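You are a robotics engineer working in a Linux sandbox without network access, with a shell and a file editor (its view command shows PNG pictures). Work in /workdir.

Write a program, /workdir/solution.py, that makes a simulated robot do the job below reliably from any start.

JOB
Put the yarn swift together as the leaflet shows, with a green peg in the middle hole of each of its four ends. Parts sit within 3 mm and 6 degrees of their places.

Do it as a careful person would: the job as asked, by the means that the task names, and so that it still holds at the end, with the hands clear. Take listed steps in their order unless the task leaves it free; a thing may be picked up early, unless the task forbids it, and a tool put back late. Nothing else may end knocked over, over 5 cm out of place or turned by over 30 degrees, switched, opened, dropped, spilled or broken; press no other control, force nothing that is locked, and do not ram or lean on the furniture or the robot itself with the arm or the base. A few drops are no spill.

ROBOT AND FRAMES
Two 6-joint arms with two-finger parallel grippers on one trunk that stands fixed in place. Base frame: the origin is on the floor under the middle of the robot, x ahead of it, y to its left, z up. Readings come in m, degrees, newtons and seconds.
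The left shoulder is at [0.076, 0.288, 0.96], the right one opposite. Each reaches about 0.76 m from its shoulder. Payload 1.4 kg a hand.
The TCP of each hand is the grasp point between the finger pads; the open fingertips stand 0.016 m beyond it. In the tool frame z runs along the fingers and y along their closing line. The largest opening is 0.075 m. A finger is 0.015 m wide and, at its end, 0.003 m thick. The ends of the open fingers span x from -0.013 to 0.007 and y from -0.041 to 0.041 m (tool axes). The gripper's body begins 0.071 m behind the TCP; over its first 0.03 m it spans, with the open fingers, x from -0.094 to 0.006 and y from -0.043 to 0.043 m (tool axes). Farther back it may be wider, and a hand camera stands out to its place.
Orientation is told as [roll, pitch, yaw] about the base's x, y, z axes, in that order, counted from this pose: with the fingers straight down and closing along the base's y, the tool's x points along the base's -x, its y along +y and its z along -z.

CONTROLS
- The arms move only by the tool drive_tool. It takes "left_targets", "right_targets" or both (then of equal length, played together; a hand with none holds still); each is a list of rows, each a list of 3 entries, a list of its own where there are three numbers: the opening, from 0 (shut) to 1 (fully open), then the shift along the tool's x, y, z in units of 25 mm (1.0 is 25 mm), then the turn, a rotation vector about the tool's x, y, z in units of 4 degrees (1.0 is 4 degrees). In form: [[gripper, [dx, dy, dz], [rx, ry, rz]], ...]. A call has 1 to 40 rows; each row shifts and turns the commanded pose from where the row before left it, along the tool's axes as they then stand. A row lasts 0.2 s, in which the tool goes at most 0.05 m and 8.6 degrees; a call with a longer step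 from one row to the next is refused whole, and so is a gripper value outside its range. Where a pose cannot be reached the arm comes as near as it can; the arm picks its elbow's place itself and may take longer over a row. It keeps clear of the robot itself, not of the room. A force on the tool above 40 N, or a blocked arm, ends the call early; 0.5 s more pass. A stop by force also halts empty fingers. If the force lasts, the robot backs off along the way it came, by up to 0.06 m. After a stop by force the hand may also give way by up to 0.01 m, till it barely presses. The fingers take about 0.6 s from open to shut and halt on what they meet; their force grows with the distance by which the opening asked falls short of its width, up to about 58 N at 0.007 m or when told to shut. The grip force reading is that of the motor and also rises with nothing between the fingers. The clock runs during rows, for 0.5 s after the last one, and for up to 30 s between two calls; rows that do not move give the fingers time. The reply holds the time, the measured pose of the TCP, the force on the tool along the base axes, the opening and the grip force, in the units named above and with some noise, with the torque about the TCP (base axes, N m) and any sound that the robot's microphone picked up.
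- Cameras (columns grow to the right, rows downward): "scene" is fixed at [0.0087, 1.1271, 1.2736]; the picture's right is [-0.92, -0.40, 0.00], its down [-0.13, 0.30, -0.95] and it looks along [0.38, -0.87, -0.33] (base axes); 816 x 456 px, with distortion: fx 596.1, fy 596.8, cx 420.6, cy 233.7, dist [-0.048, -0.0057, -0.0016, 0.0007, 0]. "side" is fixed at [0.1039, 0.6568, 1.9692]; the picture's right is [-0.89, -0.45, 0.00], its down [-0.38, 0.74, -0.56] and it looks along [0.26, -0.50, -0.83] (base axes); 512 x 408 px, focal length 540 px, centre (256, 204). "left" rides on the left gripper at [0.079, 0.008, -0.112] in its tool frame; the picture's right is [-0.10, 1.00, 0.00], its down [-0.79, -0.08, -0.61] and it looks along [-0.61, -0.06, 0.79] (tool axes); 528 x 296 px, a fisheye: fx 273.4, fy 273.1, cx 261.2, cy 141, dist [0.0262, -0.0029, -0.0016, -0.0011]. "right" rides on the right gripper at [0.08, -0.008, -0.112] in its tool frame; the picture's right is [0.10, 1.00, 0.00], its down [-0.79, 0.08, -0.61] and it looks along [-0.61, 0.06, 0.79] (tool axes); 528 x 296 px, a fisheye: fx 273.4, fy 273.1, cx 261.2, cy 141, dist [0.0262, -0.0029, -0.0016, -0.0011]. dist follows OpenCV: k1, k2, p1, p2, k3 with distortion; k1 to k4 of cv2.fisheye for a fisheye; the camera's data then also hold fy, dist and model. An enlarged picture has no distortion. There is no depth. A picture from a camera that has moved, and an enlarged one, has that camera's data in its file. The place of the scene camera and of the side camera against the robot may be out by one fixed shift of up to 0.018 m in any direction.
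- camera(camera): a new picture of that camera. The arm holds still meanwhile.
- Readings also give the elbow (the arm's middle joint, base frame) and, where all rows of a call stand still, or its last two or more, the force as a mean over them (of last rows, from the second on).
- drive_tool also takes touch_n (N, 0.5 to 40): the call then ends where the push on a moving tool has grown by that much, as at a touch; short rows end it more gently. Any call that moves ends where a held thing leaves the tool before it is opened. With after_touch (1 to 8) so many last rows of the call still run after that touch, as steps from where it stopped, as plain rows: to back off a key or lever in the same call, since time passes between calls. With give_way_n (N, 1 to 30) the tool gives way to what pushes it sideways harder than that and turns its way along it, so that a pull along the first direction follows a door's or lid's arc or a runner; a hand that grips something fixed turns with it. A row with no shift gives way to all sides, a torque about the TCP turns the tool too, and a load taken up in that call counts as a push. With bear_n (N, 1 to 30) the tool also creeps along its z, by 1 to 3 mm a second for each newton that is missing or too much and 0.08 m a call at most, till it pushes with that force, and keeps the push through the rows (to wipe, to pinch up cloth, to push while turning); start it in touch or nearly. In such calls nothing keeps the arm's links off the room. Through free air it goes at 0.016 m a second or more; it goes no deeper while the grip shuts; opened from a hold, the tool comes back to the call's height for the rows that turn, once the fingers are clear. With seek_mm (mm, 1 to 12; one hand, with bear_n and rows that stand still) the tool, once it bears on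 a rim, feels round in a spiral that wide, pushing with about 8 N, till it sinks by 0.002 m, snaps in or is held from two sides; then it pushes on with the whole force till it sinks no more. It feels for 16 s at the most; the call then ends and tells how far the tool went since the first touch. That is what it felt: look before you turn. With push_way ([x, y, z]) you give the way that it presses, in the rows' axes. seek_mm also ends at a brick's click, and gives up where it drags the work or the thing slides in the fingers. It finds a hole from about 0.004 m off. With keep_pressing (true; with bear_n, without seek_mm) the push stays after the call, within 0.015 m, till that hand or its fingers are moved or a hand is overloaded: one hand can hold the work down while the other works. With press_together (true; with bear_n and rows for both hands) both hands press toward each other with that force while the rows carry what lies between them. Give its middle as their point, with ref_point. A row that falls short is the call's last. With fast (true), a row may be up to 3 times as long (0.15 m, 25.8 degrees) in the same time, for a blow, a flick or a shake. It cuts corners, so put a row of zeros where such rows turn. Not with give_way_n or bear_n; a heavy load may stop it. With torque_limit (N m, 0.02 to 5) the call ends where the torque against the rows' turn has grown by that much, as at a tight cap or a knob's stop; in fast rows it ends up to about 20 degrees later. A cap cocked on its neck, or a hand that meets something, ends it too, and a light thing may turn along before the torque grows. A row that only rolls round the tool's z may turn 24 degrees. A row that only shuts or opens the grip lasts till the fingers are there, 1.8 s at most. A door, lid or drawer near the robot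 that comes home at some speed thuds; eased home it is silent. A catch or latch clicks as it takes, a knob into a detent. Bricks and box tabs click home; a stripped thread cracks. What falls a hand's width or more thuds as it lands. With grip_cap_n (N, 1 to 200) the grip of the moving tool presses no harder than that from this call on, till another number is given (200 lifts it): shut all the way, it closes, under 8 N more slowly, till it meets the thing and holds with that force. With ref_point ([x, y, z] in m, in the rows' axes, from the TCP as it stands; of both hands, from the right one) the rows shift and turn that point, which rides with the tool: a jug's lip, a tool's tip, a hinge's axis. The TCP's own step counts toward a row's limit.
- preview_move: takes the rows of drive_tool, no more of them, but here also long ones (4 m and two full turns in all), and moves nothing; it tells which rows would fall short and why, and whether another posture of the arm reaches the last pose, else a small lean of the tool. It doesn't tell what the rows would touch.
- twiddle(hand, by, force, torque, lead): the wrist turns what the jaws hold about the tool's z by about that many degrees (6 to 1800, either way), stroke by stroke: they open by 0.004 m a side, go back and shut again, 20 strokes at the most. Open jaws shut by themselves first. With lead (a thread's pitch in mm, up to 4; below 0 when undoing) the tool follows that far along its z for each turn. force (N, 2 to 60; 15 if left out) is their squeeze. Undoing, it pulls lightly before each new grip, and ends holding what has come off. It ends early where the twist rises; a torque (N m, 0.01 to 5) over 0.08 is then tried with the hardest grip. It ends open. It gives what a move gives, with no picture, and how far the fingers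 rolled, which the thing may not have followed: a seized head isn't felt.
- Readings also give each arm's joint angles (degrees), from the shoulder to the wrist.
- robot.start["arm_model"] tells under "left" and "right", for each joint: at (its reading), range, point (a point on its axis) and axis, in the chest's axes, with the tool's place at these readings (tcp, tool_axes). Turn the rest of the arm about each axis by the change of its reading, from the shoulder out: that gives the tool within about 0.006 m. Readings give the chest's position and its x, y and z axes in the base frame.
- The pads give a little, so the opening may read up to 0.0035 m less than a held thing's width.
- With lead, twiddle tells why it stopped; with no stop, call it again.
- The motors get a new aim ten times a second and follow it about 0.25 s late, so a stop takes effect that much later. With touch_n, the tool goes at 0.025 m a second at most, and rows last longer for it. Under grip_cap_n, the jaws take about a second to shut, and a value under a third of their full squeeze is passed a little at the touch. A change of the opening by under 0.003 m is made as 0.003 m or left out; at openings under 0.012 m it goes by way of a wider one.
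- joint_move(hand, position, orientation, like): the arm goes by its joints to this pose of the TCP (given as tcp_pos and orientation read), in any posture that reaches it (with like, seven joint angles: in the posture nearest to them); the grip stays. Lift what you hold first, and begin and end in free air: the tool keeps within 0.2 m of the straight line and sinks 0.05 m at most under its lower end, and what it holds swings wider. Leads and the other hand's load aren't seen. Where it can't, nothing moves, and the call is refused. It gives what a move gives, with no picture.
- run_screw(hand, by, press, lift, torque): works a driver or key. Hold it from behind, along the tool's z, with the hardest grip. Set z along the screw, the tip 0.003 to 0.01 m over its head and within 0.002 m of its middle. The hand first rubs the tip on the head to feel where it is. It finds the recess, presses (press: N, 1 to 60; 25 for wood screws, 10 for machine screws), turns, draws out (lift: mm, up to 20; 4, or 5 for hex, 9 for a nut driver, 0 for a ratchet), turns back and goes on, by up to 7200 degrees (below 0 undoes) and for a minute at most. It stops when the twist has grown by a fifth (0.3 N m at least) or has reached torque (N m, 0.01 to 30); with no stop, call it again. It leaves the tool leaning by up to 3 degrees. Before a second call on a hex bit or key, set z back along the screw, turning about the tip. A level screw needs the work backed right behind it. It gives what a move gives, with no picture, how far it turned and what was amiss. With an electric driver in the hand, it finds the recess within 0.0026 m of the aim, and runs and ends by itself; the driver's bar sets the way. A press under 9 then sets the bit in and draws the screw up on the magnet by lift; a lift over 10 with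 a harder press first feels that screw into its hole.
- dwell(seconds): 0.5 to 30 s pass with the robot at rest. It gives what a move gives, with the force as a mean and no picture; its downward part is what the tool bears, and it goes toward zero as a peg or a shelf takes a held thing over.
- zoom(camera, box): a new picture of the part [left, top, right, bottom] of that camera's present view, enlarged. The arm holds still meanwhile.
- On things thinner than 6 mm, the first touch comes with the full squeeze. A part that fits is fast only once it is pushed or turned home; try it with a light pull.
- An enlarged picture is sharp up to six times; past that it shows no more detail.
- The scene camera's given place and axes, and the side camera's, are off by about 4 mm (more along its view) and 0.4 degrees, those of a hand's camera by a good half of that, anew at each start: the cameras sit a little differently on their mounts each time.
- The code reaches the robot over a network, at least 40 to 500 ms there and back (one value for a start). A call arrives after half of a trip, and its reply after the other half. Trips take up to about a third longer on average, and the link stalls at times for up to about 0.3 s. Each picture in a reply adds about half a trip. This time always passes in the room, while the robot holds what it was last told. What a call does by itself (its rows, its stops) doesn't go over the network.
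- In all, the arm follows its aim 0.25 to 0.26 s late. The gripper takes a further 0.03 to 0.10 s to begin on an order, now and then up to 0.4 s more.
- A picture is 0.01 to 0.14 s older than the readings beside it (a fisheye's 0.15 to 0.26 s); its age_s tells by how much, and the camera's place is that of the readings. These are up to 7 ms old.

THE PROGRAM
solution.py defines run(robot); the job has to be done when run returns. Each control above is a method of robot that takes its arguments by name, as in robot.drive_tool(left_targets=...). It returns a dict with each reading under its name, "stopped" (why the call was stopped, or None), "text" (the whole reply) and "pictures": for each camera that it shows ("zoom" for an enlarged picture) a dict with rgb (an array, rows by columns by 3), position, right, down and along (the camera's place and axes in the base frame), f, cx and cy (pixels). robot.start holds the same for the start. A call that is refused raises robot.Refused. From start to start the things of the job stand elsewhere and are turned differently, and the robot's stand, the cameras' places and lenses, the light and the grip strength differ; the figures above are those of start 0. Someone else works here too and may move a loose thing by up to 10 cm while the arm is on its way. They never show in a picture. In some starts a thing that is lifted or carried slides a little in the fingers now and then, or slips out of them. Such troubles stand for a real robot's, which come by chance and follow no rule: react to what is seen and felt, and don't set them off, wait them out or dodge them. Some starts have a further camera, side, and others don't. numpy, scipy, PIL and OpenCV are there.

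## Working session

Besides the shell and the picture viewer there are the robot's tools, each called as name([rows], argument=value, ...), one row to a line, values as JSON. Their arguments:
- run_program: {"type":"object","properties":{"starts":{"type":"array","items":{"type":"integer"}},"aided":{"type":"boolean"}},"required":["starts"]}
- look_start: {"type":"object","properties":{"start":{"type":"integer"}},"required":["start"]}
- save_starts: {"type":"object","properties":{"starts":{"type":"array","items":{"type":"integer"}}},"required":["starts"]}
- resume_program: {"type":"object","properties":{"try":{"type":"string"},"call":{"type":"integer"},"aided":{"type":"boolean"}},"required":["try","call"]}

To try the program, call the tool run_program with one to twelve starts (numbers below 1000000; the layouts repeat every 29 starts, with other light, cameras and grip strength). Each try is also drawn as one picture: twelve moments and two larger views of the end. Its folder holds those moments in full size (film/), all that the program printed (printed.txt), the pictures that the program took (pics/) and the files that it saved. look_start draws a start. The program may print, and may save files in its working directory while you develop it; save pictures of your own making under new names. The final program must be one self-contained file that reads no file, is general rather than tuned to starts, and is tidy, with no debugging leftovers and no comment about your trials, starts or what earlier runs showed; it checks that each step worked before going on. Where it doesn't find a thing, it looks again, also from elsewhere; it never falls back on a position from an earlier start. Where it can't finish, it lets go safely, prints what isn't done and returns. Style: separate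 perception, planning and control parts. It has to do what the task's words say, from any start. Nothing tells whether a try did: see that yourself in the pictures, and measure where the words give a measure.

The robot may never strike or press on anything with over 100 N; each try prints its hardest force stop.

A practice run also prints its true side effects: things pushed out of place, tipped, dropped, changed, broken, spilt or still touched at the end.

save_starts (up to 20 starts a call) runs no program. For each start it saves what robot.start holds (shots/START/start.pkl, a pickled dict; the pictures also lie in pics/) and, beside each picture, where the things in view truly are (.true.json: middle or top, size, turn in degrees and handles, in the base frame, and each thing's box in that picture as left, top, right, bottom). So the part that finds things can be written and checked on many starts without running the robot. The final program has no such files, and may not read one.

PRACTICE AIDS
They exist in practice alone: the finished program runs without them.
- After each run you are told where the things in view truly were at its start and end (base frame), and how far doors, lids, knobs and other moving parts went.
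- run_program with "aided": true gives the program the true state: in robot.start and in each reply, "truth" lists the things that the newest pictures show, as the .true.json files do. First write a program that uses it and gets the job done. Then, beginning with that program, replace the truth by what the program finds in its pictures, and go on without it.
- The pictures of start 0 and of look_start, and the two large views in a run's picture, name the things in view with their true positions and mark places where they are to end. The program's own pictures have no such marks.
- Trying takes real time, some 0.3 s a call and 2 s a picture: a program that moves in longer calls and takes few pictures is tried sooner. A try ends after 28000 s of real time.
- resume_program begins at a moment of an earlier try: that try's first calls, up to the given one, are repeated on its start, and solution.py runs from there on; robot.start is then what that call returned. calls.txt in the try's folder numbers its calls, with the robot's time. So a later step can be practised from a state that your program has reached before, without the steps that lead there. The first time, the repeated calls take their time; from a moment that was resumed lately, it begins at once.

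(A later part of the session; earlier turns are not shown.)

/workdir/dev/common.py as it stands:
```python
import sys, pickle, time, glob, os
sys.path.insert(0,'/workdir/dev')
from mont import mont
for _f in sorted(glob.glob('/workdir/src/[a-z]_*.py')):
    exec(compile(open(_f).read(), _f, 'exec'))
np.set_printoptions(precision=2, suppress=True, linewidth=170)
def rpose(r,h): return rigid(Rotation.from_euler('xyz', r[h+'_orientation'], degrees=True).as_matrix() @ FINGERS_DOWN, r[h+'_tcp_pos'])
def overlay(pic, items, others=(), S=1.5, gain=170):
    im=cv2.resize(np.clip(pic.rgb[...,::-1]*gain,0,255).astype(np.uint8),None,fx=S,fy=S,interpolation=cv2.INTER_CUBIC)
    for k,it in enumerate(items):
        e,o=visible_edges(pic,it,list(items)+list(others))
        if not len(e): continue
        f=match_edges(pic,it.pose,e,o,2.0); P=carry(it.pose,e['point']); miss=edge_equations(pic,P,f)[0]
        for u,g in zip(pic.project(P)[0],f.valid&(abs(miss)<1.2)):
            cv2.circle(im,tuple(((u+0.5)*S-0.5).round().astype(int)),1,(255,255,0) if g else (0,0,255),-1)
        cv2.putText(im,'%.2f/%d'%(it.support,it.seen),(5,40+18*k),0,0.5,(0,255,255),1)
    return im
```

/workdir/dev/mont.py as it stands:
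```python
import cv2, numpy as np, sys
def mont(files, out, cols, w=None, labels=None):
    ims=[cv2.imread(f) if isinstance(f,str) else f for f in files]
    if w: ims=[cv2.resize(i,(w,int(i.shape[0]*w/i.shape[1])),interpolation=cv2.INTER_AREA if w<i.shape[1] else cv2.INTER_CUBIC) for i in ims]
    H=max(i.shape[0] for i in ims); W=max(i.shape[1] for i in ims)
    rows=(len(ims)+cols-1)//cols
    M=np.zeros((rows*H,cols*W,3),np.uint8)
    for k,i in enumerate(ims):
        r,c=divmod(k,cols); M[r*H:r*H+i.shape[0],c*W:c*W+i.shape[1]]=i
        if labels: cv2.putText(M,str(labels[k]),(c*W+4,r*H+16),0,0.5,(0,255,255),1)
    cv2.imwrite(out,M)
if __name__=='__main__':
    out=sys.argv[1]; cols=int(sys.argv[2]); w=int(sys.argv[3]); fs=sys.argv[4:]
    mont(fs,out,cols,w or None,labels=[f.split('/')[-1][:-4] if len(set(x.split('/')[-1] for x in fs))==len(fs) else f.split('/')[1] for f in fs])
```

```bash
cd /workdir && sed -n '205,345p' runs/023_start0/trace.txt | cut -c1-130
```

```text
  #204 l up99 W[-9 10] grasp[2.7 -4.3 70.2][-0.0 -0.6 0.0]
     nudge err[0.2 -0.2 -0.5] lag[1.3 0.7 -1.4] F[-0 0 1] w52.4
  #206 l up99 W[-9 10] grasp[0.0 0.2 26.4][-0.3 -0.2 0.1]
     nudge err[1.6 0.7 -0.6] lag[2.0 0.6 -1.2] F[-2 -0 0] w52.4
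  #208 l up99 W[-9 9] grasp[0.1 2.1 0.0][0.0 0.0 0.1]
     jaw 0 -> 33.1
  #211 l up99 W[-8 9] h14.5 m[-30.7 391.2] l1.3 t76.4
  #213 l ba89 lo99 up99 ft99 W[-2 7] h42.1 m[-9.6 -41.5] l1.1 t0.7
     nudge err[0.0 -1.5 -1.9] lag[3.4 -4.3 1.8] F[2 -3 -1] w33.1
  #215 l ba99 lo99 up96 W[-2 7] h31.1 m[3.5 -3.6] l0.2 t0.7
     nudge err[0.6 -1.7 0.5] lag[4.7 -3.3 3.5] F[4 -2 -1] w33.1
  #217 l ba99 lo96 up97 W[-2 7] h26.4 m[0.4 0.4] l0.1 t0.0
   > dive [0.0 0.0]
     nudge err[1.6 -1.0 1.7] lag[5.2 -2.8 3.3] F[-0 0 0] w33.1
  #219 l ba99 lo99 up99 W[-2 8] h18.9 m[0.1 0.0] l0.1 t0.0
     nudge err[1.2 -0.7 4.2] lag[5.2 -2.8 3.3] F[-2 1 1] w33.1
  #221 l ba99 lo99 up99 W[-2 8] h18.9 m[0.2 0.0] l0.2 t0.0
     nudge err[0.9 -1.5 4.4] lag[5.2 -2.8 3.3] F[-2 1 1] w33.1
  #223 l ba99 lo99 up99 W[-2 8] h18.9 m[0.2 -0.0] l0.4 t0.1
     nudge err[1.3 -1.2 4.4] lag[5.2 -2.8 3.3] F[1 1 2] w33.1
  #225 l ba99 lo99 up99 W[-2 8] h18.9 m[0.1 -0.0] l0.4 t0.1
     nudge err[0.9 0.2 -5.5] lag[5.2 -2.8 3.3] F[1 -1 -1] w33.1
  #227 l ba99 lo99 up97 W[-2 8] h23.9 m[-0.4 -0.5] l0.6 t0.1
     nudge err[1.3 -0.6 -0.3] lag[5.2 -3.5 8.6] F[-2 2 -1] w33.1
  #229 l ba99 lo99 up97 W[-2 8] h25.6 m[-0.8 1.0] l0.1 t0.1
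     nudge err[1.9 0.1 0.1] lag[4.7 -3.6 8.5] F[1 -1 -1] w33.1
  #231 l ba99 lo99 up97 W[-2 8] h25.6 m[-0.8 1.1] l0.3 t0.2
     nudge err[1.3 0.3 2.6] lag[4.1 -4.0 8.2] F[-0 1 -2] w33.1
  #233 l ba99 lo99 up96 W[-2 8] h28.2 m[-0.9 0.2] l0.1 t0.0
     nudge err[2.0 -0.9 2.5] lag[4.0 -4.9 5.4] F[-0 -0 -1] w33.1
  #235 l ba99 lo99 up97 W[-2 7] h28.5 m[0.5 1.0] l0.3 t0.0
     nudge err[1.7 -0.9 0.4] lag[3.3 -4.2 2.7] F[2 -0 -0] w33.1
  #237 l ba99 lo99 up97 W[-2 7] h26.1 m[0.8 0.5] l0.3 t0.1
   > dive [0.0 0.0]
     nudge err[1.0 -0.7 1.7] lag[2.5 -3.7 2.2] F[-2 2 -1] w33.1
  #239 l ba99 lo99 up98 W[-2 8] h19.0 m[0.3 -0.1] l0.1 t0.0
     nudge err[1.3 -1.0 4.9] lag[2.5 -3.7 2.2] F[0 0 2] w33.1
  #241 l ba99 lo99 up98 W[-1 8] h19.0 m[0.3 -0.1] l0.1 t0.1
     nudge err[1.0 -1.3 4.9] lag[2.5 -3.7 2.2] F[2 -0 1] w33.1
  #243 l ba99 lo99 up99 W[-1 8] h18.9 m[0.2 -0.1] l0.1 t0.1
     nudge err[0.9 -1.4 4.8] lag[2.5 -3.7 2.2] F[0 -0 2] w33.1
  #245 l ba99 lo99 up98 W[-1 8] h18.9 m[0.2 0.0] l0.3 t0.1
     nudge err[-1.7 0.8 -8.0] lag[2.5 -3.7 2.2] F[0 -0 -1] w33.1
  #247 l ba99 lo99 up97 W[-1 8] h20.9 m[-1.5 -2.7] l0.9 t0.1
     nudge err[1.4 -0.7 1.0] lag[5.5 -4.8 10.2] F[0 -0 -1] w33.1
  #249 l ba99 lo94 up97 W[-2 8] h26.7 m[0.6 -0.3] l0.2 t0.1
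     nudge err[1.8 -0.9 0.8] lag[5.3 -4.5 9.0] F[2 -1 -1] w33.1
  #251 l ba99 lo95 up97 W[-1 8] h26.7 m[0.9 0.2] l0.2 t0.1
     nudge err[1.7 -0.6 -0.0] lag[4.8 -4.1 8.0] F[1 -1 -1] w33.1
  #253 l ba99 lo99 up97 W[-1 8] h26.1 m[0.8 -0.1] l0.2 t0.1
   > dive [0.0 0.0]
     nudge err[2.3 -0.8 4.5] lag[4.4 -3.6 7.6] F[0 -0 -1] w33.1
  #255 l ba99 lo99 up97 W[-1 8] h22.3 m[0.6 1.2] l0.4 t0.0
     nudge err[1.5 -0.6 1.8] lag[3.5 -3.3 2.7] F[0 -1 -1] w33.1
  #257 l ba99 lo99 up98 W[-1 9] h19.3 m[0.3 0.4] l0.2 t0.0
     nudge err[1.9 -0.9 4.1] lag[3.5 -3.3 2.7] F[0 -0 2] w33.1
  #259 l ba99 lo99 up99 W[-1 9] h19.0 m[0.3 0.1] l0.3 t0.0
     nudge err[1.7 -1.3 4.5] lag[3.5 -3.3 2.7] F[0 0 2] w33.1
  #261 l ba99 lo99 up99 W[-1 9] h19.0 m[0.3 0.1] l0.3 t0.0
     nudge err[1.7 -1.9 4.4] lag[3.5 -3.3 2.7] F[0 0 3] w33.1
  #263 l ba99 lo99 up99 W[-0 9] h19.0 m[0.3 0.1] l0.3 t0.0
     nudge err[1.7 -2.1 4.4] lag[3.5 -3.3 2.7] F[1 -1 3] w33.1
  #265 l ba99 lo99 up98 W[-0 9] h19.0 m[0.3 0.1] l0.3 t0.0
     nudge err[-1.8 0.9 -8.3] lag[3.5 -3.3 2.7] F[0 1 -2] w33.1
  #267 l ba99 lo99 up98 W[-0 9] h20.7 m[-1.6 -2.6] l0.8 t0.0
     nudge err[1.4 -0.9 0.6] lag[6.5 -4.7 10.7] F[0 0 -2] w33.1
  #269 l ba99 lo99 up98 W[-0 9] h26.5 m[0.4 0.4] l0.4 t0.1
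   > dive [0.0 0.0]
     nudge err[2.8 -2.0 8.2] lag[6.0 -4.3 9.9] F[-1 0 -1] w33.1
  #271 l ba99 lo99 up97 W[-0 9] h26.5 m[1.0 2.5] l0.9 t0.1
     nudge err[0.0 0.1 -6.2] lag[4.4 -3.1 1.2] F[0 -1 -2] w33.1
  #273 l ba99 lo99 up97 W[-0 9] h28.8 m[0.6 1.2] l0.4 t0.1
     nudge err[1.9 -0.6 2.7] lag[5.1 -3.5 7.1] F[0 0 -0] w33.1
  #275 l ba99 lo99 up97 W[0 9] h28.7 m[0.6 0.9] l0.4 t0.1
     nudge err[1.2 -0.1 1.5] lag[4.1 -3.3 4.1] F[1 -1 0] w33.1
  #277 l ba99 lo99 up97 W[-0 9] h27.2 m[0.1 0.1] l0.2 t0.0
   > dive [0.0 0.0]
     nudge err[1.5 -0.6 1.7] lag[4.0 -3.3 2.5] F[1 0 1] w33.1
  #279 l ba99 lo99 up97 W[-0 9] h19.2 m[0.5 0.2] l0.1 t0.0
     nudge err[2.1 -1.1 4.3] lag[4.0 -3.3 2.5] F[1 0 3] w33.1
  #281 l ba99 lo99 up98 W[-0 9] h19.2 m[0.4 0.2] l0.2 t0.0
     nudge err[2.1 -1.7 4.6] lag[4.0 -3.3 2.5] F[1 -0 2] w33.1
  #283 l ba99 lo99 up98 W[-0 9] h19.1 m[0.4 0.2] l0.2 t0.0
     nudge err[2.4 -2.0 4.3] lag[4.0 -3.3 2.5] F[0 -0 2] w33.1
  #285 l ba99 lo99 up99 W[0 9] h19.1 m[0.4 0.2] l0.4 t0.0
     nudge err[-0.5 0.2 -6.5] lag[4.0 -3.3 2.5] F[2 -1 -2] w33.1
  #287 l ba99 lo99 up98 W[-0 10] h22.5 m[-0.6 -1.2] l0.8 t0.0
     nudge err[1.5 -0.4 0.2] lag[5.7 -3.9 9.0] F[1 -0 -1] w33.1
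  #289 l ba99 lo99 up97 W[-0 10] h26.1 m[-0.8 0.8] l0.2 t0.1
     nudge err[1.5 -0.1 0.4] lag[5.3 -4.2 8.2] F[1 0 -1] w33.1
  #291 l ba99 lo99 up98 W[-0 9] h26.1 m[-0.5 0.6] l0.3 t0.1
     nudge err[1.1 -0.3 2.6] lag[4.9 -4.3 7.6] F[-1 -0 -2] w33.1
  #293 l ba99 lo99 up97 W[-0 9] h28.6 m[0.3 -0.5] l0.1 t0.2
     nudge err[1.7 -1.1 2.5] lag[5.0 -4.5 4.8] F[-1 0 -2] w33.1
  #295 l ba99 lo99 up97 W[0 9] h28.4 m[1.0 0.5] l0.2 t0.0
     nudge err[1.0 -1.5 -1.1] lag[4.2 -3.9 2.2] F[-3 2 -2] w33.1
  #297 l ba99 lo99 up97 W[0 9] h24.9 m[0.9 0.7] l0.4 t0.0
     nudge err[0.7 -0.4 -1.1] lag[3.7 -3.1 3.0] F[1 -0 -2] w33.1
  #299 l ba99 lo99 up97 W[0 10] h24.1 m[0.0 -0.4] l0.1 t0.1
   > dive [0.0 0.0]
     nudge err[1.5 -0.8 1.8] lag[4.1 -3.3 4.0] F[-1 1 -1] w33.1
  #301 l ba99 lo99 up98 W[0 9] h19.3 m[0.6 0.2] l0.0 t0.2
     nudge err[1.2 -1.6 4.2] lag[4.1 -3.3 4.0] F[-1 1 -0] w33.1
  #303 l ba99 lo99 up98 W[-0 9] h19.1 m[0.5 0.2] l0.2 t0.2
     nudge err[2.1 -1.9 4.8] lag[4.1 -3.3 4.0] F[2 -1 1] w33.1
  #305 l ba99 lo99 up98 W[-0 9] h19.1 m[0.4 0.2] l0.3 t0.1
     nudge err[2.2 -2.4 4.6] lag[4.1 -3.3 4.0] F[1 -0 0] w33.1
  #307 l ba99 lo99 up99 W[-0 10] h19.1 m[0.4 0.2] l0.3 t0.1
     nudge err[-0.6 0.8 -4.9] lag[4.1 -3.3 4.0] F[4 -2 -2] w33.1
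  #309 l ba99 lo99 up97 W[1 9] h23.7 m[-1.1 -2.3] l1.1 t0.1
     nudge err[1.5 -0.6 0.2] lag[5.7 -4.4 9.2] F[1 -0 -2] w33.1
  #311 l ba99 lo99 up97 W[0 10] h25.8 m[0.3 0.6] l0.3 t0.1
   > dive [0.0 0.0]
     nudge err[1.3 -0.7 4.2] lag[5.4 -4.1 8.9] F[0 0 -1] w33.1
  #313 l ba99 lo99 up99 W[0 9] h21.7 m[0.3 0.2] l0.3 t0.0
     nudge err[1.8 -1.2 5.1] lag[5.4 -4.1 8.9] F[1 -0 0] w33.1
  #315 l ba99 lo99 up98 W[0 9] h21.7 m[0.5 0.6] l0.4 t0.0
     nudge err[0.7 -0.6 -2.1] lag[5.4 -4.1 8.9] F[-2 1 -2] w33.1
  #317 l ba99 lo99 up98 W[0 9] h28.1 m[0.4 0.4] l0.3 t0.0
     nudge err[2.1 -0.8 1.3] lag[5.8 -4.0 10.7] F[1 -1 -1] w33.1
  #319 l ba99 lo99 up97 W[-0 10] h27.0 m[0.1 -0.1] l0.4 t0.0
     nudge err[1.3 -1.1 1.3] lag[5.0 -3.7 9.2] F[1 -2 -1] w33.1
  #321 l ba99 lo98 up97 W[0 10] h27.4 m[0.8 -1.5] l0.4 t0.3
     nudge err[1.0 -1.0 1.9] lag[4.9 -3.1 7.5] F[0 0 -2] w33.1
  #323 l ba99 lo99 up97 W[1 11] h27.7 m[0.4 -1.8] l0.2 t0.3
     nudge err[1.5 0.4 1.5] lag[5.3 -2.6 5.5] F[-1 0 -1] w33.1
  #325 l ba99 lo95 up97 W[1 11] h27.5 m[-1.5 -0.2] l0.1 t0.2
   > dive [-0.8 0.7]
     nudge err[1.7 -1.2 1.9] lag[4.9 -3.5 3.6] F[-1 0 1] w33.1
  #327 l ba99 lo99 up99 W[1 11] h19.5 m[-0.5 0.6] l0.4 t0.3
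     nudge err[1.9 -1.5 1.7] lag[4.9 -3.5 3.6] F[2 -2 0] w33.1
  #329 l ba99 lo99 up99 W[0 10] h16.3 m[-0.6 -0.7] l0.5 t0.3
     nudge err[2.3 -1.3 1.3] lag[4.9 -3.5 3.6] F[-2 2 -1] w33.1
  #331 l ba99 lo99 up96 W[0 10] h13.5 m[-0.5 -0.3] l0.5 t0.0
   > sink
     nudge err[1.3 -0.2 2.7] lag[4.9 -3.5 3.6] F[1 0 0] w33.1
    press 4
  #334 l ba96 lo99 up99 W[-0 10] h-0.0 m[0.4 0.1] l0.4 t0.1
   > let_go
     jaw 52 -> 52.2
  #337 l ba99 lo99 up99 W[-0 10] h0.1 m[0.2 0.1] l0.2 t0.1
```

```bash
cd /workdir && sed -n '484,508p' runs/023_start0/trace.txt | cut -c1-170; cat dev/relook.py; cat dev/tru.py
```

```text
   > dive [0.0 0.0]
     nudge err[0.1 -0.7 0.2] lag[-1.5 0.4 -2.1] F[-0 0 1] w14.9
  #476 r ba88 lo92 up94 p495 ft98 W[2 7] h13.8 m[-0.3 -0.1] l0.2 t0.0 above14.2
     nudge err[0.6 -0.4 -0.3] lag[-1.5 0.4 -2.1] F[-0 -0 -1] w14.9
  #478 r ba94 lo96 up96 p499 ft67 W[2 7] h9.1 m[0.1 0.2] l0.3 t0.0 above9.5
   > ease_in
  #479 r ba94 lo99 up99 p499 ft67 W[2 7] h9.1 m[0.1 0.1] l0.2 t0.0 above9.6
     nudge err[-0.8 0.1 -0.6] lag[-1.9 0.7 -2.1] F[0 -1 -0] w14.9
  #481 r ba94 lo99 up96 p494 W[2 7] h1.3 m[-0.8 -0.1] l0.5 t0.0 above1.7
   > let_go
     jaw 40 -> 40.0
  #484 r ba89 p199 p295 lo99 up99 p494 ft91 W[2 7] h0.8 m[-0.3 -0.1] l0.3 t0.0
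  #486 r ba81 p296 p399 lo99 up98 p499 ft89 W[2 7] h0.1 m[0.7 -0.2] l0.7 t0.0
   > search_swift
  #489 r ba89 p299 p399 lo99 up98 p499 ft89 W[2 7] h0.3 m[0.1 0.0] l0.5 t0.0
   > lose first peg [563.9 -26.4 788.0]
STEP first peg #489 seat [0.564 -0.026 0.788] yaw 2 errors [1.1 0.7 -0.2 1.7 0.5 -1.5] [1.1 -0.1 0.2 -1.9 -0.6 2.0]
   > search first peg
  #491 r p299 p399 lo81 up99 p493 ft88 p199 W[2 6]
      p1[0.591 -0.010 0.764]y0l0.2
TAKE first peg #491 t=601.9 right tilt 42 x0 spins 30 15 cost 8 at [0.591 -0.010 0.764]
     jaw 40 -> 40.0
  #494 r lo71 W[2 7]
   > lose first peg [591.3 -10.2 764.4]
SAID Trying again: the first peg is not where it was.
"""relook.py RUN call[:fit] ... : repeats these looks with the present source from the recorded state; overlays them"""
from common import *
def folder_of(a): return a if os.path.isdir(a) else sorted(glob.glob(f'/workdir/runs/*_start{a}'))[-1]
class Run:
    def __init__(s,folder):
        s.folder=folder; D=pickle.load(open(folder+'/rec.pkl','rb')); s.start,s.calls,s.looks=D['start'],D['calls'],D['looks']
        files=sorted(glob.glob(folder+'/pics/*_zoom.png'),key=lambda f:int(os.path.basename(f).split('_')[0]))
        s.files=dict(zip([n+1 for n,c in enumerate(s.calls) if c[0]=='zoom'],files))
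    def zoom(s,**k):
        r=dict(s.calls[s.n-1][2]); r['pictures']={'zoom':dict(r['pictures']['zoom'],rgb=cv2.imread(s.files[s.n])[...,::-1])}; return r
    def builder(s,n):
        import io,zlib
        s.n=n
        class U(pickle.Unpickler):
            def persistent_load(u,k): return s if k=='robot' else globals()[k]
        b,a,k,step=U(io.BytesIO(zlib.decompress(s.looks[n]))).load()
        return b,dict(args=a,kw=k,step=step)
    def look(s,n,**over):
        """(builder, seen, fits, picture)"""
        b,L=s.builder(n); G=fit.__globals__; inner=G['fit']; fits=[]; pics=[]
        def spy(picture,items,others=()):
            r=inner(picture,items,others); fits.append((picture,items,others,r)); return r
        G['fit']=spy; take=b.hand.picture; b.hand.picture=lambda *a:(pics.append(take(*a)),pics[0])[1]
        try: seen=b.look(*L['args'],**{**L['kw'],**over})
        finally: G['fit']=inner
        return b,seen,fits,pics[0].moved(b.hand.pose@inverse(pics[0].tool))
    def truth(s,n): return s.calls[n-1][2].get('truth') or []
if __name__=='__main__':
    ims=[]; R=None
    for a in sys.argv[1:]:
        if a.startswith('s') or a.startswith('runs'): R=Run(folder_of(a[1:] if a[0]=='s' else a)); continue
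        n=int(a.split(':')[0]); b,seen,fits,q=R.look(n)
        print(n,sorted(seen),len(fits),' | '.join(' '.join('%.2f/%d'%(i.support,i.seen) for i in f[3][1]) for f in fits[-6:]))
        if ':' in a:
            p,items,others,(q,res)=fits[int(a.split(':')[1])]; im=overlay(q,res,others,S=1)
        else: im=overlay(q,[b.scene.things[k] for k in seen],[v for k,v in b.scene.things.items() if k not in seen and v.shape is not BOARD],S=1)
        cv2.putText(im,a,(5,18),0,0.6,(0,255,0),2); ims.append(im)
    mont(ims,'/workdir/dev/m1.png',min(3,len(ims)))
"""tru.py START from to pattern : true poses over calls"""
from relook import *
R=Run(folder_of(sys.argv[1]))
for n in range(int(sys.argv[2]),int(sys.argv[3])+1):
    c=R.calls[n-1]
    print(n,c[0][:5],c[2].get('time_s'),' | '.join('%s %s y%.1f t%.1f'%(t['name'][-8:],np.round(t['centre'],4).tolist(),t.get('yaw',0),t.get('tilt',0)) for t in R.truth(n) if any(p in t['name'] for p in sys.argv[4:])))
```

```bash
cd /workdir/dev && python3 relook.py s0 486 489 s3 $(grep -A12 "TAKE disc" ../runs/023_start3/trace.txt | grep -o "#[0-9]*" | tail -1 | tr -d '#'); grep -A22 "TAKE disc" ../runs/023_start3/trace.txt | cut -c1-140
```

```text
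486 ['base', 'cross foot', 'fourth peg', 'lower arm', 'second peg', 'third peg', 'upper arm'] 5 1.00/220 | 0.96/51 | 1.00/194 | 0.79/138 0.96/50 1.00/220 0.00/8 1.00/342 0.98/409 1.00/194 0.89/115 | 0.81/138 0.96/50 1.00/220 1.00/342 0.98/409 1.00/194 0.89/115
489 ['base', 'cross foot', 'fourth peg', 'lower arm', 'second peg', 'third peg', 'upper arm'] 4 1.00/195 | 1.00/38 | 1.00/193 | 0.89/137 1.00/40 1.00/195 0.99/340 0.98/413 1.00/220 0.89/116
86 ['base'] 4 0.90/297 0.50/196 | 0.79/302 0.59/205 | 0.90/297 0.50/196 | 0.58/283
TAKE disc #71 t=109.0 right tilt 42 x-10 spins 345 45 cost 28 at [0.649 -0.142 0.754]
     jaw 66 -> 66.0
  #75 r di99 W[3 2] grasp[-4.4 -1.3 61.9][-0.5 0.1 0.2]
     nudge err[0.6 1.5 0.1] lag[1.4 0.8 -1.7] F[-2 -2 -0] w66.0
  #77 r di89 W[3 2] grasp[-0.4 2.4 22.0][0.1 0.0 0.2]
     nudge err[1.4 1.1 1.7] lag[1.1 -0.9 -2.0] F[0 0 -1] w66.0
  #79 r di88 W[2 1] grasp[1.5 2.2 1.5][0.1 -0.1 -0.1]
     nudge err[1.6 0.5 -1.2] lag[0.2 -2.0 -3.9] F[1 0 -1] w66.0
  #81 r di84 W[2 1] grasp[0.9 1.3 -0.8][0.3 -0.3 -0.2]
     jaw 0 -> 46.0
  #84 r di86 W[1 1] h20.8 m[206.3 -165.2] l2.7 t0.0 hand[-1.6 -1.6 1.5][-0.1 2.6 0.1]
  #86 r ba58 W[1 -1]
SAID Trying again: the disc has slipped.
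   > recover
  #89 r ba85 ft61 W[1 1]
SAID Trying again: the disc has slipped.
   > recover
  #92 r ba92 ft60 W[1 1]
SAID Trying again: the disc has slipped.
   > recover
  #95 r ba86 ft62 W[1 1]
SAID Trying again: the disc has slipped.
   > recover
```

View /workdir/dev/m1.png

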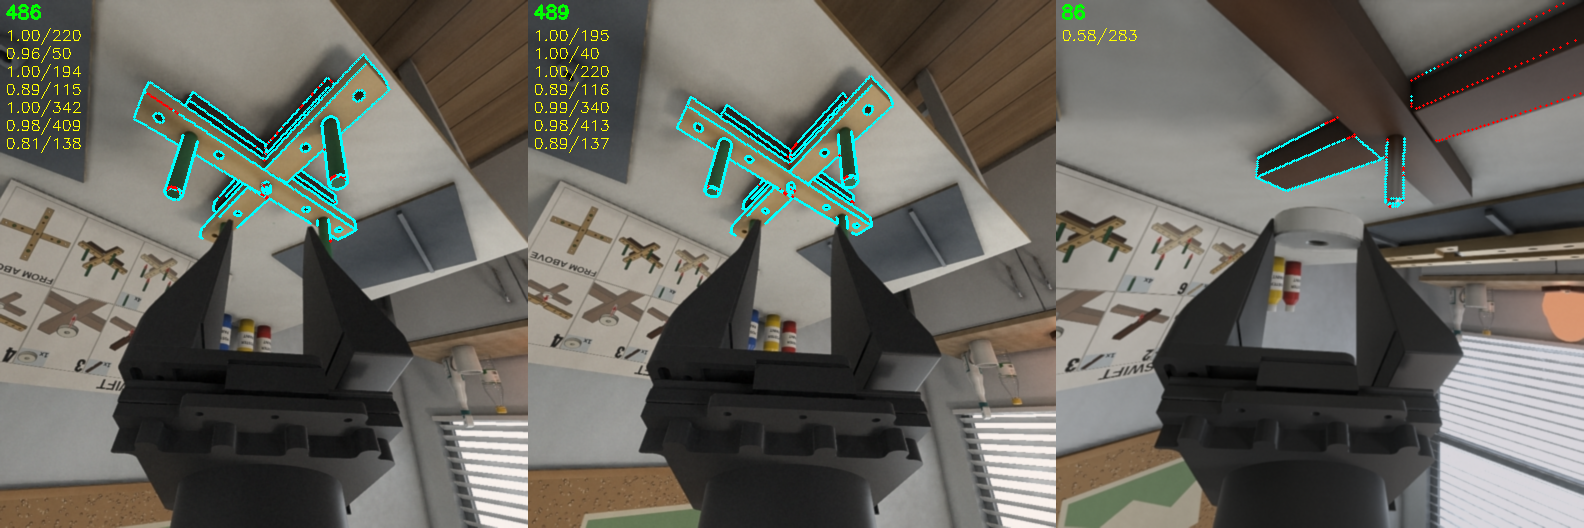

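```bash
cd /workdir/dev && cat common.py && cat c2.py && python3 relook.py s3 86:0 86:2 84 81
```

```text
import sys, pickle, time, glob, os
sys.path.insert(0,'/workdir/dev')
from mont import mont
for _f in sorted(glob.glob('/workdir/src/[a-z]_*.py')):
    exec(compile(open(_f).read(), _f, 'exec'))
np.set_printoptions(precision=2, suppress=True, linewidth=170)
def rpose(r,h): return rigid(Rotation.from_euler('xyz', r[h+'_orientation'], degrees=True).as_matrix() @ FINGERS_DOWN, r[h+'_tcp_pos'])
def overlay(pic, items, others=(), S=1.5, gain=170):
    im=cv2.resize(np.clip(pic.rgb[...,::-1]*gain,0,255).astype(np.uint8),None,fx=S,fy=S,interpolation=cv2.INTER_CUBIC)
    for k,it in enumerate(items):
        e,o=visible_edges(pic,it,list(items)+list(others))
        if not len(e): continue
        f=match_edges(pic,it.pose,e,o,2.0); P=carry(it.pose,e['point']); miss=edge_equations(pic,P,f)[0]
        for u,g in zip(pic.project(P)[0],f.valid&(abs(miss)<1.2)):
            cv2.circle(im,tuple(((u+0.5)*S-0.5).round().astype(int)),1,(255,255,0) if g else (0,0,255),-1)
        cv2.putText(im,'%.2f/%d'%(it.support,it.seen),(5,40+18*k),0,0.5,(0,255,255),1)
    return im
"""c2.py RUN scale call:x0,y0,w,h ... : enlarged raw crops of recorded zooms"""
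from relook import *
R=Run(folder_of(sys.argv[1])); S=int(sys.argv[2]); ims=[]
for a in sys.argv[3:]:
    n,b=a.split(':'); x,y,w,h=map(int,b.split(','))
    im=cv2.imread(R.files[int(n)])[y:y+h,x:x+w]
    im=np.clip((im/255.)**0.7*1.15,0,1)*255
    im=cv2.resize(im.astype(np.uint8),None,fx=S,fy=S,interpolation=cv2.INTER_CUBIC); cv2.putText(im,n,(5,18),0,0.6,(0,255,0),2); ims.append(im)
mont(ims,'/workdir/dev/m1.png',min(4,len(ims)))
86 ['base'] 4 0.90/297 0.50/196 | 0.79/302 0.59/205 | 0.90/297 0.50/196 | 0.58/283
86 ['base'] 4 0.90/297 0.50/196 | 0.79/302 0.59/205 | 0.90/297 0.50/196 | 0.58/283
84 ['disc'] 3 0.77/75 | 0.86/73 | 0.86/73
81 ['disc'] 1 0.84/113
```

View /workdir/dev/m1.png

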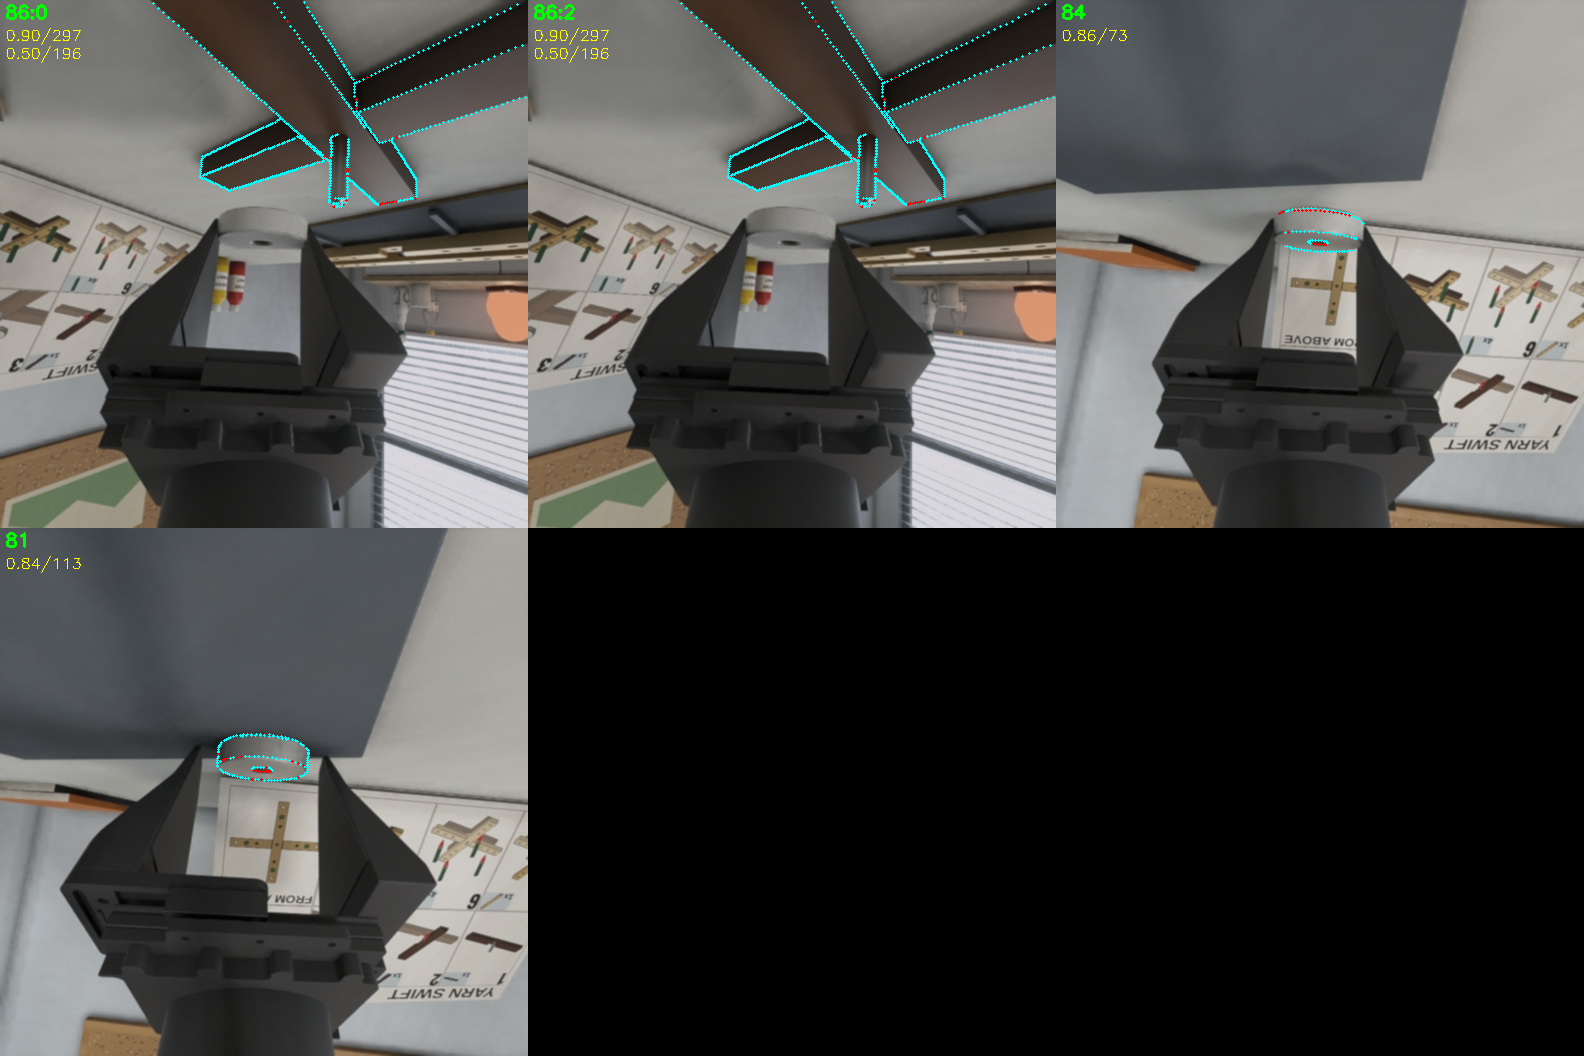

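```bash
cd /workdir && grep -v "nudge\|jaw" runs/023_start2/trace.txt | awk '/STEP|TAKE|SAID|END|>|!!/{print NR": "$0}' | cut -c1-150 | head -70
```

```text
1:    > survey
9: STEP base #12 seat [0.450 0.075 0.749] yaw 0 errors [0.0 0.5 -0.7 1.7 1.9 -1.7] [1.0 -2.4 2.2 -5.6 -0.8 -2.2]
10: TAKE base #12 t=31.6 left tilt 15 x-48 spins 0 0 cost 2 at [0.545 0.058 0.748]
18:    > let_go
20: STEP cross foot #31 seat [0.450 0.074 0.749] yaw 90 errors [-0.1 0.0 -0.7 2.4 2.2 -1.4] [1.1 -2.4 2.2 -5.6 -0.7 -2.0]
21: TAKE cross foot #31 t=58.2 left tilt 15 x-48 spins 0 180 cost 2 at [0.489 0.343 0.765]
29:    > dive [0.0 0.0]
32:    > sink
35:    > let_go
37: STEP disc #58 seat [0.444 0.072 0.764] yaw 0 errors [0.1 -0.1 -0.3 2.2 2.0 -1.3] [1.2 -2.4 2.3 -5.6 -0.7 -1.8]
38: TAKE disc #58 t=95.2 right tilt 25 x-7 spins 75 45 cost 38 at [0.564 -0.171 0.751]
41:    > lose disc [575.6 -164.9 749.4]
42: SAID Trying again: the disc is not where it was.
43:    > recover
44:    > search disc
45:    !! 67 stopped in row 20 (right hand): the arm was blocked; the commanded pose is now the measured one
46: SAID Trying again: the right hand was stopped (stopped in row 20 (right hand): the arm was blocked; the commanded pose is now the measured one).
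47:    > recover
48:    > search disc
51: TAKE disc #70 t=123.7 right tilt 25 x-7 spins 0 45 cost 31 at [0.583 -0.159 0.746]
61:    > dive [0.0 0.0]
66:    > sink
70:    > let_go
72: STEP lower arm #106 seat [0.454 0.088 0.779] yaw 2 errors [1.6 0.0 -0.5 2.2 2.0 -1.2] [2.4 -1.0 1.7 -7.7 -0.4 -1.1]
73: TAKE lower arm #106 t=169.7 left tilt 15 x-48 spins 0 0 cost 1 at [0.480 0.436 0.763]
83:    > dive [0.0 0.0]
89:    > sink
93:    > let_go
95: STEP upper arm #145 seat [0.453 0.089 0.780] yaw 93 errors [1.6 -0.1 -0.2 2.1 2.1 -1.2] [2.4 -1.0 1.7 -7.7 -0.4 -1.1]
96: TAKE upper arm #145 t=220.9 left tilt 15 x-48 spins 0 180 cost 3 at [0.475 0.516 0.763]
106:    > dive [0.0 0.0]
112:    > dive [-0.2 0.1]
120:    > dive [-0.2 0.1]
127:    > dive [-0.2 0.1]
133:    > dive [-0.1 0.1]
136:    > sink
139:    > let_go
141: STEP first peg #221 seat [0.445 0.195 0.788] yaw 93 errors [1.7 -0.1 -0.0 2.1 2.1 -1.0] [2.5 -1.0 1.7 -7.7 -0.4 -1.1]
142: TAKE first peg #221 t=305.7 left tilt 28 x0 spins 330 255 cost 2 at [0.413 -0.117 0.762]
151:    > dive [0.0 0.0]
154:    > ease_in
157:    > let_go
159: STEP third peg #249 seat [0.557 0.096 0.788] yaw 3 errors [1.8 -0.1 0.1 2.0 2.2 -1.2] [2.6 -0.8 1.8 -7.9 -0.5 -1.3]
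160: TAKE third peg #249 t=345.8 left tilt 42 x0 spins 315 345 cost 8 at [0.509 -0.114 0.762]
162:    > lose third peg [509.6 -114.2 762.1]
163: SAID Trying again: the third peg is not where it was.
164:    > recover
165:    > search third peg
172:    > survey
179: TAKE third peg #269 t=387.7 left tilt 28 x0 spins 60 330 cost 6 at [0.464 0.237 0.763]
181:    > lose third peg [464.1 237.1 763.4]
182: SAID Trying again: the third peg is not where it was.
183:    > recover
184:    > search third peg
191:    > survey
198: TAKE third peg #290 t=433.5 left tilt 28 x0 spins 60 330 cost 6 at [0.463 0.234 0.767]
200:    > lose third peg [463.5 233.6 767.1]
201: SAID Trying again: the third peg is not where it was.
202:    > recover
203:    > search third peg
210:    > survey
217: TAKE third peg #311 t=479.6 left tilt 28 x0 spins 60 330 cost 6 at [0.466 0.237 0.766]
220:    > lose third peg [456.8 214.4 764.6]
221: SAID Trying again: the third peg is not where it was.
222:    > recover
223:    > search third peg
230:    > survey
237: TAKE third peg #334 t=528.5 left tilt 28 x0 spins 60 330 cost 6 at [0.464 0.230 0.765]
239:    > lose third peg [464.2 230.0 764.9]
240: SAID Trying again: the third peg is not where it was.
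```

View /workdir/runs/023_start2/film.png

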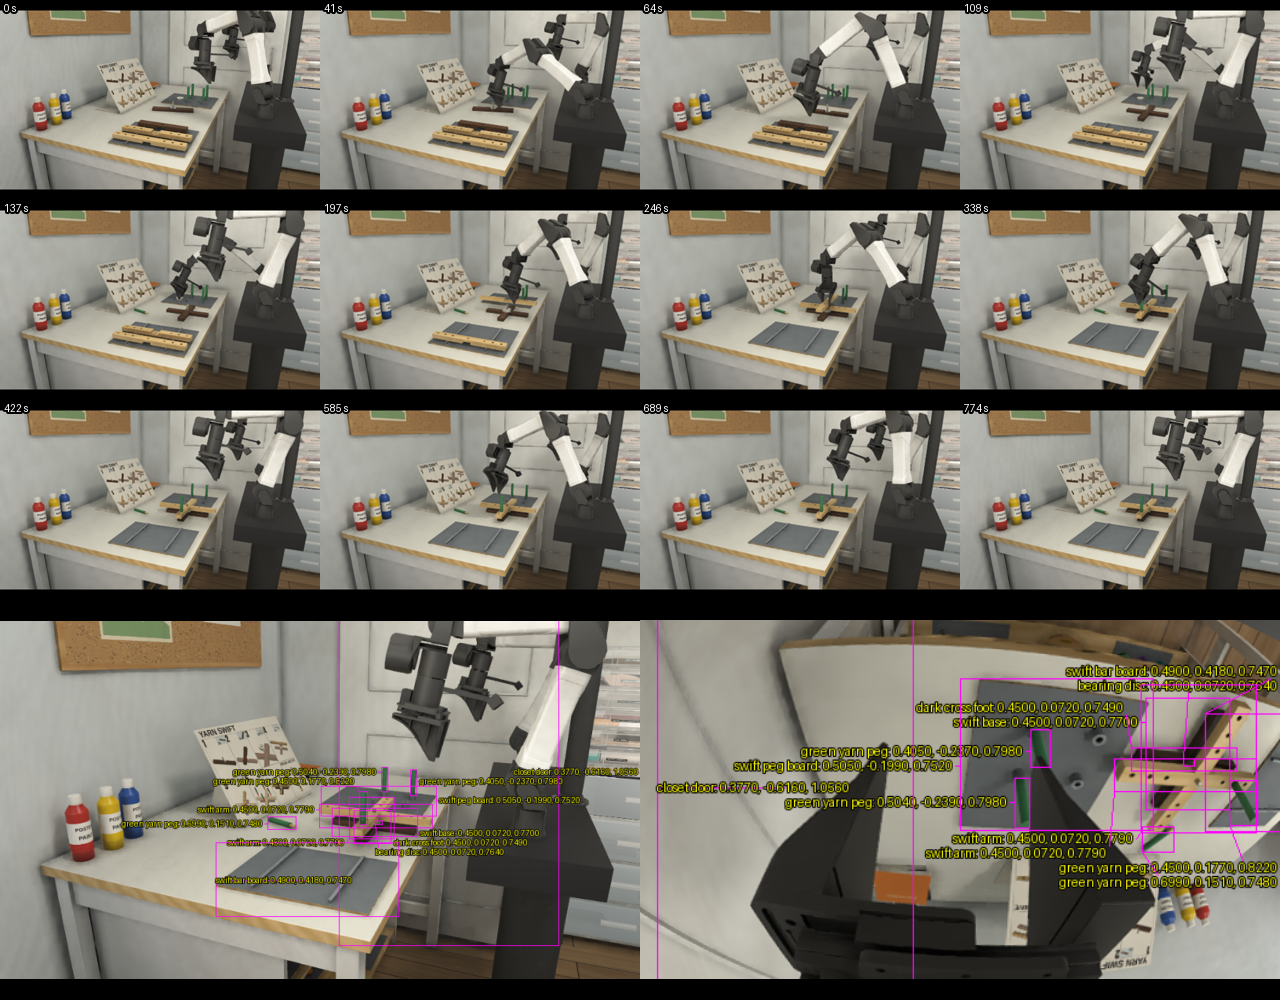

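```bash
cd /workdir && sed -n '/STEP disc/,/TAKE disc #70/p' runs/023_start2/trace.txt | cut -c1-170; cd dev; python3 tru.py 2 59 70 peg disc | cut -c1-330; python3 relook.py s2 62 64 70
```

```text
STEP disc #58 seat [0.444 0.072 0.764] yaw 0 errors [0.1 -0.1 -0.3 2.2 2.0 -1.3] [1.2 -2.4 2.3 -5.6 -0.7 -1.8]
TAKE disc #58 t=95.2 right tilt 25 x-7 spins 75 45 cost 38 at [0.564 -0.171 0.751]
     jaw 66 -> 66.1
  #62 r p171 p294 p388 di99 W[5 12] grasp[-0.7 0.2 73.0][-3.0 1.1 0.8]
     nudge err[0.8 2.5 7.2] lag[-2.6 -0.0 -5.8] F[-2 -0 2] w65.7
  #64 r 
   > lose disc [575.6 -164.9 749.4]
SAID Trying again: the disc is not where it was.
   > recover
   > search disc
   !! 67 stopped in row 20 (right hand): the arm was blocked; the commanded pose is now the measured one
SAID Trying again: the right hand was stopped (stopped in row 20 (right hand): the arm was blocked; the commanded pose is now the measured one).
   > recover
   > search disc
  #70 r p192 p296 p494 di98 W[9 17] grasp[-140.7 -36.6 210.1][-0.1 5.3 14.2]
      di[0.583 -0.159 0.746]y1l1.3
TAKE disc #70 t=123.7 right tilt 25 x-7 spins 0 45 cost 31 at [0.583 -0.159 0.746]
59 drive 101.9 ing disc [0.57, -0.18, 0.752] y65.0 t0.0 | yarn peg [0.402, -0.13, 0.798] y-91.0 t0.0 | yarn peg [0.4, -0.23, 0.798] y-91.0 t0.0 | yarn peg [0.502, -0.132, 0.798] y-91.0 t0.0 | yarn peg [0.5, -0.232, 0.798] y-91.0 t0.0 | eg board [0.501, -0.192, 0.752] y-91.0 t0.0
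60 drive 103.6 ing disc [0.57, -0.18, 0.752] y65.0 t0.0 | yarn peg [0.402, -0.13, 0.798] y-91.0 t0.0 | yarn peg [0.4, -0.23, 0.798] y-91.0 t0.0 | yarn peg [0.502, -0.132, 0.798] y-91.0 t0.0 | yarn peg [0.5, -0.232, 0.798] y-91.0 t0.0 | eg board [0.501, -0.192, 0.752] y-91.0 t0.0
61 drive 109.0 ing disc [0.57, -0.18, 0.752] y65.0 t0.0 | yarn peg [0.402, -0.13, 0.798] y-91.0 t0.0 | yarn peg [0.4, -0.23, 0.798] y-91.0 t0.0 | yarn peg [0.502, -0.132, 0.798] y-91.0 t0.0 | yarn peg [0.5, -0.232, 0.798] y-91.0 t0.0 | eg board [0.501, -0.192, 0.752] y-91.0 t0.0
62 zoom None ing disc [0.57, -0.18, 0.752] y65.0 t0.0 | yarn peg [0.402, -0.13, 0.798] y-91.0 t0.0 | yarn peg [0.4, -0.23, 0.798] y-91.0 t0.0 | yarn peg [0.502, -0.132, 0.798] y-91.0 t0.0 | yarn peg [0.5, -0.232, 0.798] y-91.0 t0.0 | eg board [0.501, -0.192, 0.752] y-91.0 t0.0
63 drive 112.0 ing disc [0.572, -0.179, 0.752] y66.0 t0.0 | yarn peg [0.402, -0.13, 0.798] y-91.0 t0.0 | yarn peg [0.4, -0.23, 0.798] y-91.0 t0.0 | yarn peg [0.502, -0.129, 0.798] y-91.0 t4.0 | yarn peg [0.5, -0.232, 0.798] y-91.0 t0.0 | eg board [0.501, -0.192, 0.752] y-91.0 t0.0
64 zoom None ing disc [0.572, -0.179, 0.752] y66.0 t0.0 | yarn peg [0.402, -0.13, 0.798] y-91.0 t0.0 | yarn peg [0.4, -0.23, 0.798] y-91.0 t0.0 | yarn peg [0.502, -0.129, 0.798] y-91.0 t4.0 | yarn peg [0.5, -0.232, 0.798] y-91.0 t0.0 | eg board [0.501, -0.192, 0.752] y-91.0 t0.0
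65 drive 113.8 ing disc [0.572, -0.179, 0.752] y65.0 t0.0 | yarn peg [0.402, -0.13, 0.798] y-91.0 t0.0 | yarn peg [0.4, -0.23, 0.798] y-91.0 t0.0 | yarn peg [0.502, -0.132, 0.798] y-93.0 t0.0 | yarn peg [0.5, -0.232, 0.798] y-91.0 t0.0 | eg board [0.501, -0.192, 0.752] y-91.0 t0.0
66 drive 116.0 ing disc [0.572, -0.179, 0.752] y65.0 t0.0 | yarn peg [0.402, -0.13, 0.798] y-91.0 t0.0 | yarn peg [0.4, -0.23, 0.798] y-91.0 t0.0 | yarn peg [0.502, -0.132, 0.798] y-93.0 t0.0 | yarn peg [0.5, -0.232, 0.798] y-91.0 t0.0 | eg board [0.501, -0.192, 0.752] y-91.0 t0.0
67 drive 121.3 ing disc [0.575, -0.183, 0.752] y64.0 t0.0 | yarn peg [0.406, -0.138, 0.798] y-102.0 t0.0 | yarn peg [0.405, -0.237, 0.798] y-126.0 t0.0 | yarn peg [0.692, 0.129, 0.748] y72.0 t90.0 | yarn peg [0.505, -0.239, 0.798] y-80.0 t0.0 | eg board [0.506, -0.199, 0.752] y-91.0 t0.0
68 drive 122.4 ing disc [0.575, -0.183, 0.752] y64.0 t0.0 | yarn peg [0.406, -0.138, 0.798] y-102.0 t0.0 | yarn peg [0.405, -0.237, 0.798] y-126.0 t0.0 | yarn peg [0.699, 0.151, 0.748] y72.0 t90.0 | yarn peg [0.505, -0.239, 0.798] y-80.0 t0.0 | eg board [0.506, -0.199, 0.752] y-91.0 t0.0
69 drive 123.7 ing disc [0.575, -0.183, 0.752] y64.0 t0.0 | yarn peg [0.406, -0.138, 0.798] y-102.0 t0.0 | yarn peg [0.405, -0.237, 0.798] y-126.0 t0.0 | yarn peg [0.699, 0.151, 0.748] y72.0 t90.0 | yarn peg [0.505, -0.239, 0.798] y-80.0 t0.0 | eg board [0.506, -0.199, 0.752] y-91.0 t0.0
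70 zoom None ing disc [0.575, -0.183, 0.752] y64.0 t0.0 | yarn peg [0.406, -0.138, 0.798] y-102.0 t0.0 | yarn peg [0.405, -0.237, 0.798] y-126.0 t0.0 | yarn peg [0.699, 0.151, 0.748] y72.0 t90.0 | yarn peg [0.505, -0.239, 0.798] y-80.0 t0.0 | eg board [0.506, -0.199, 0.752] y-91.0 t0.0
62 ['disc', 'first peg', 'second peg', 'third peg'] 9 0.65/218 | 0.26/171 | 0.88/154 | 1.00/113 | 1.00/113 | 0.71/38 0.94/219 0.88/152 1.00/113
64 [] 6 0.00/173 | 0.51/151 | 0.13/113 | 0.22/98 | 0.60/151 0.00/0 0.33/113 | 0.51/151
70 ['disc', 'first peg', 'fourth peg', 'second peg'] 18 0.00/219 | 0.00/220 | 0.39/139 | 0.95/220 | 0.92/220 0.96/220 0.00/221 0.96/220 0.98/113 | 0.92/220 0.96/220 0.94/220 0.98/113
```

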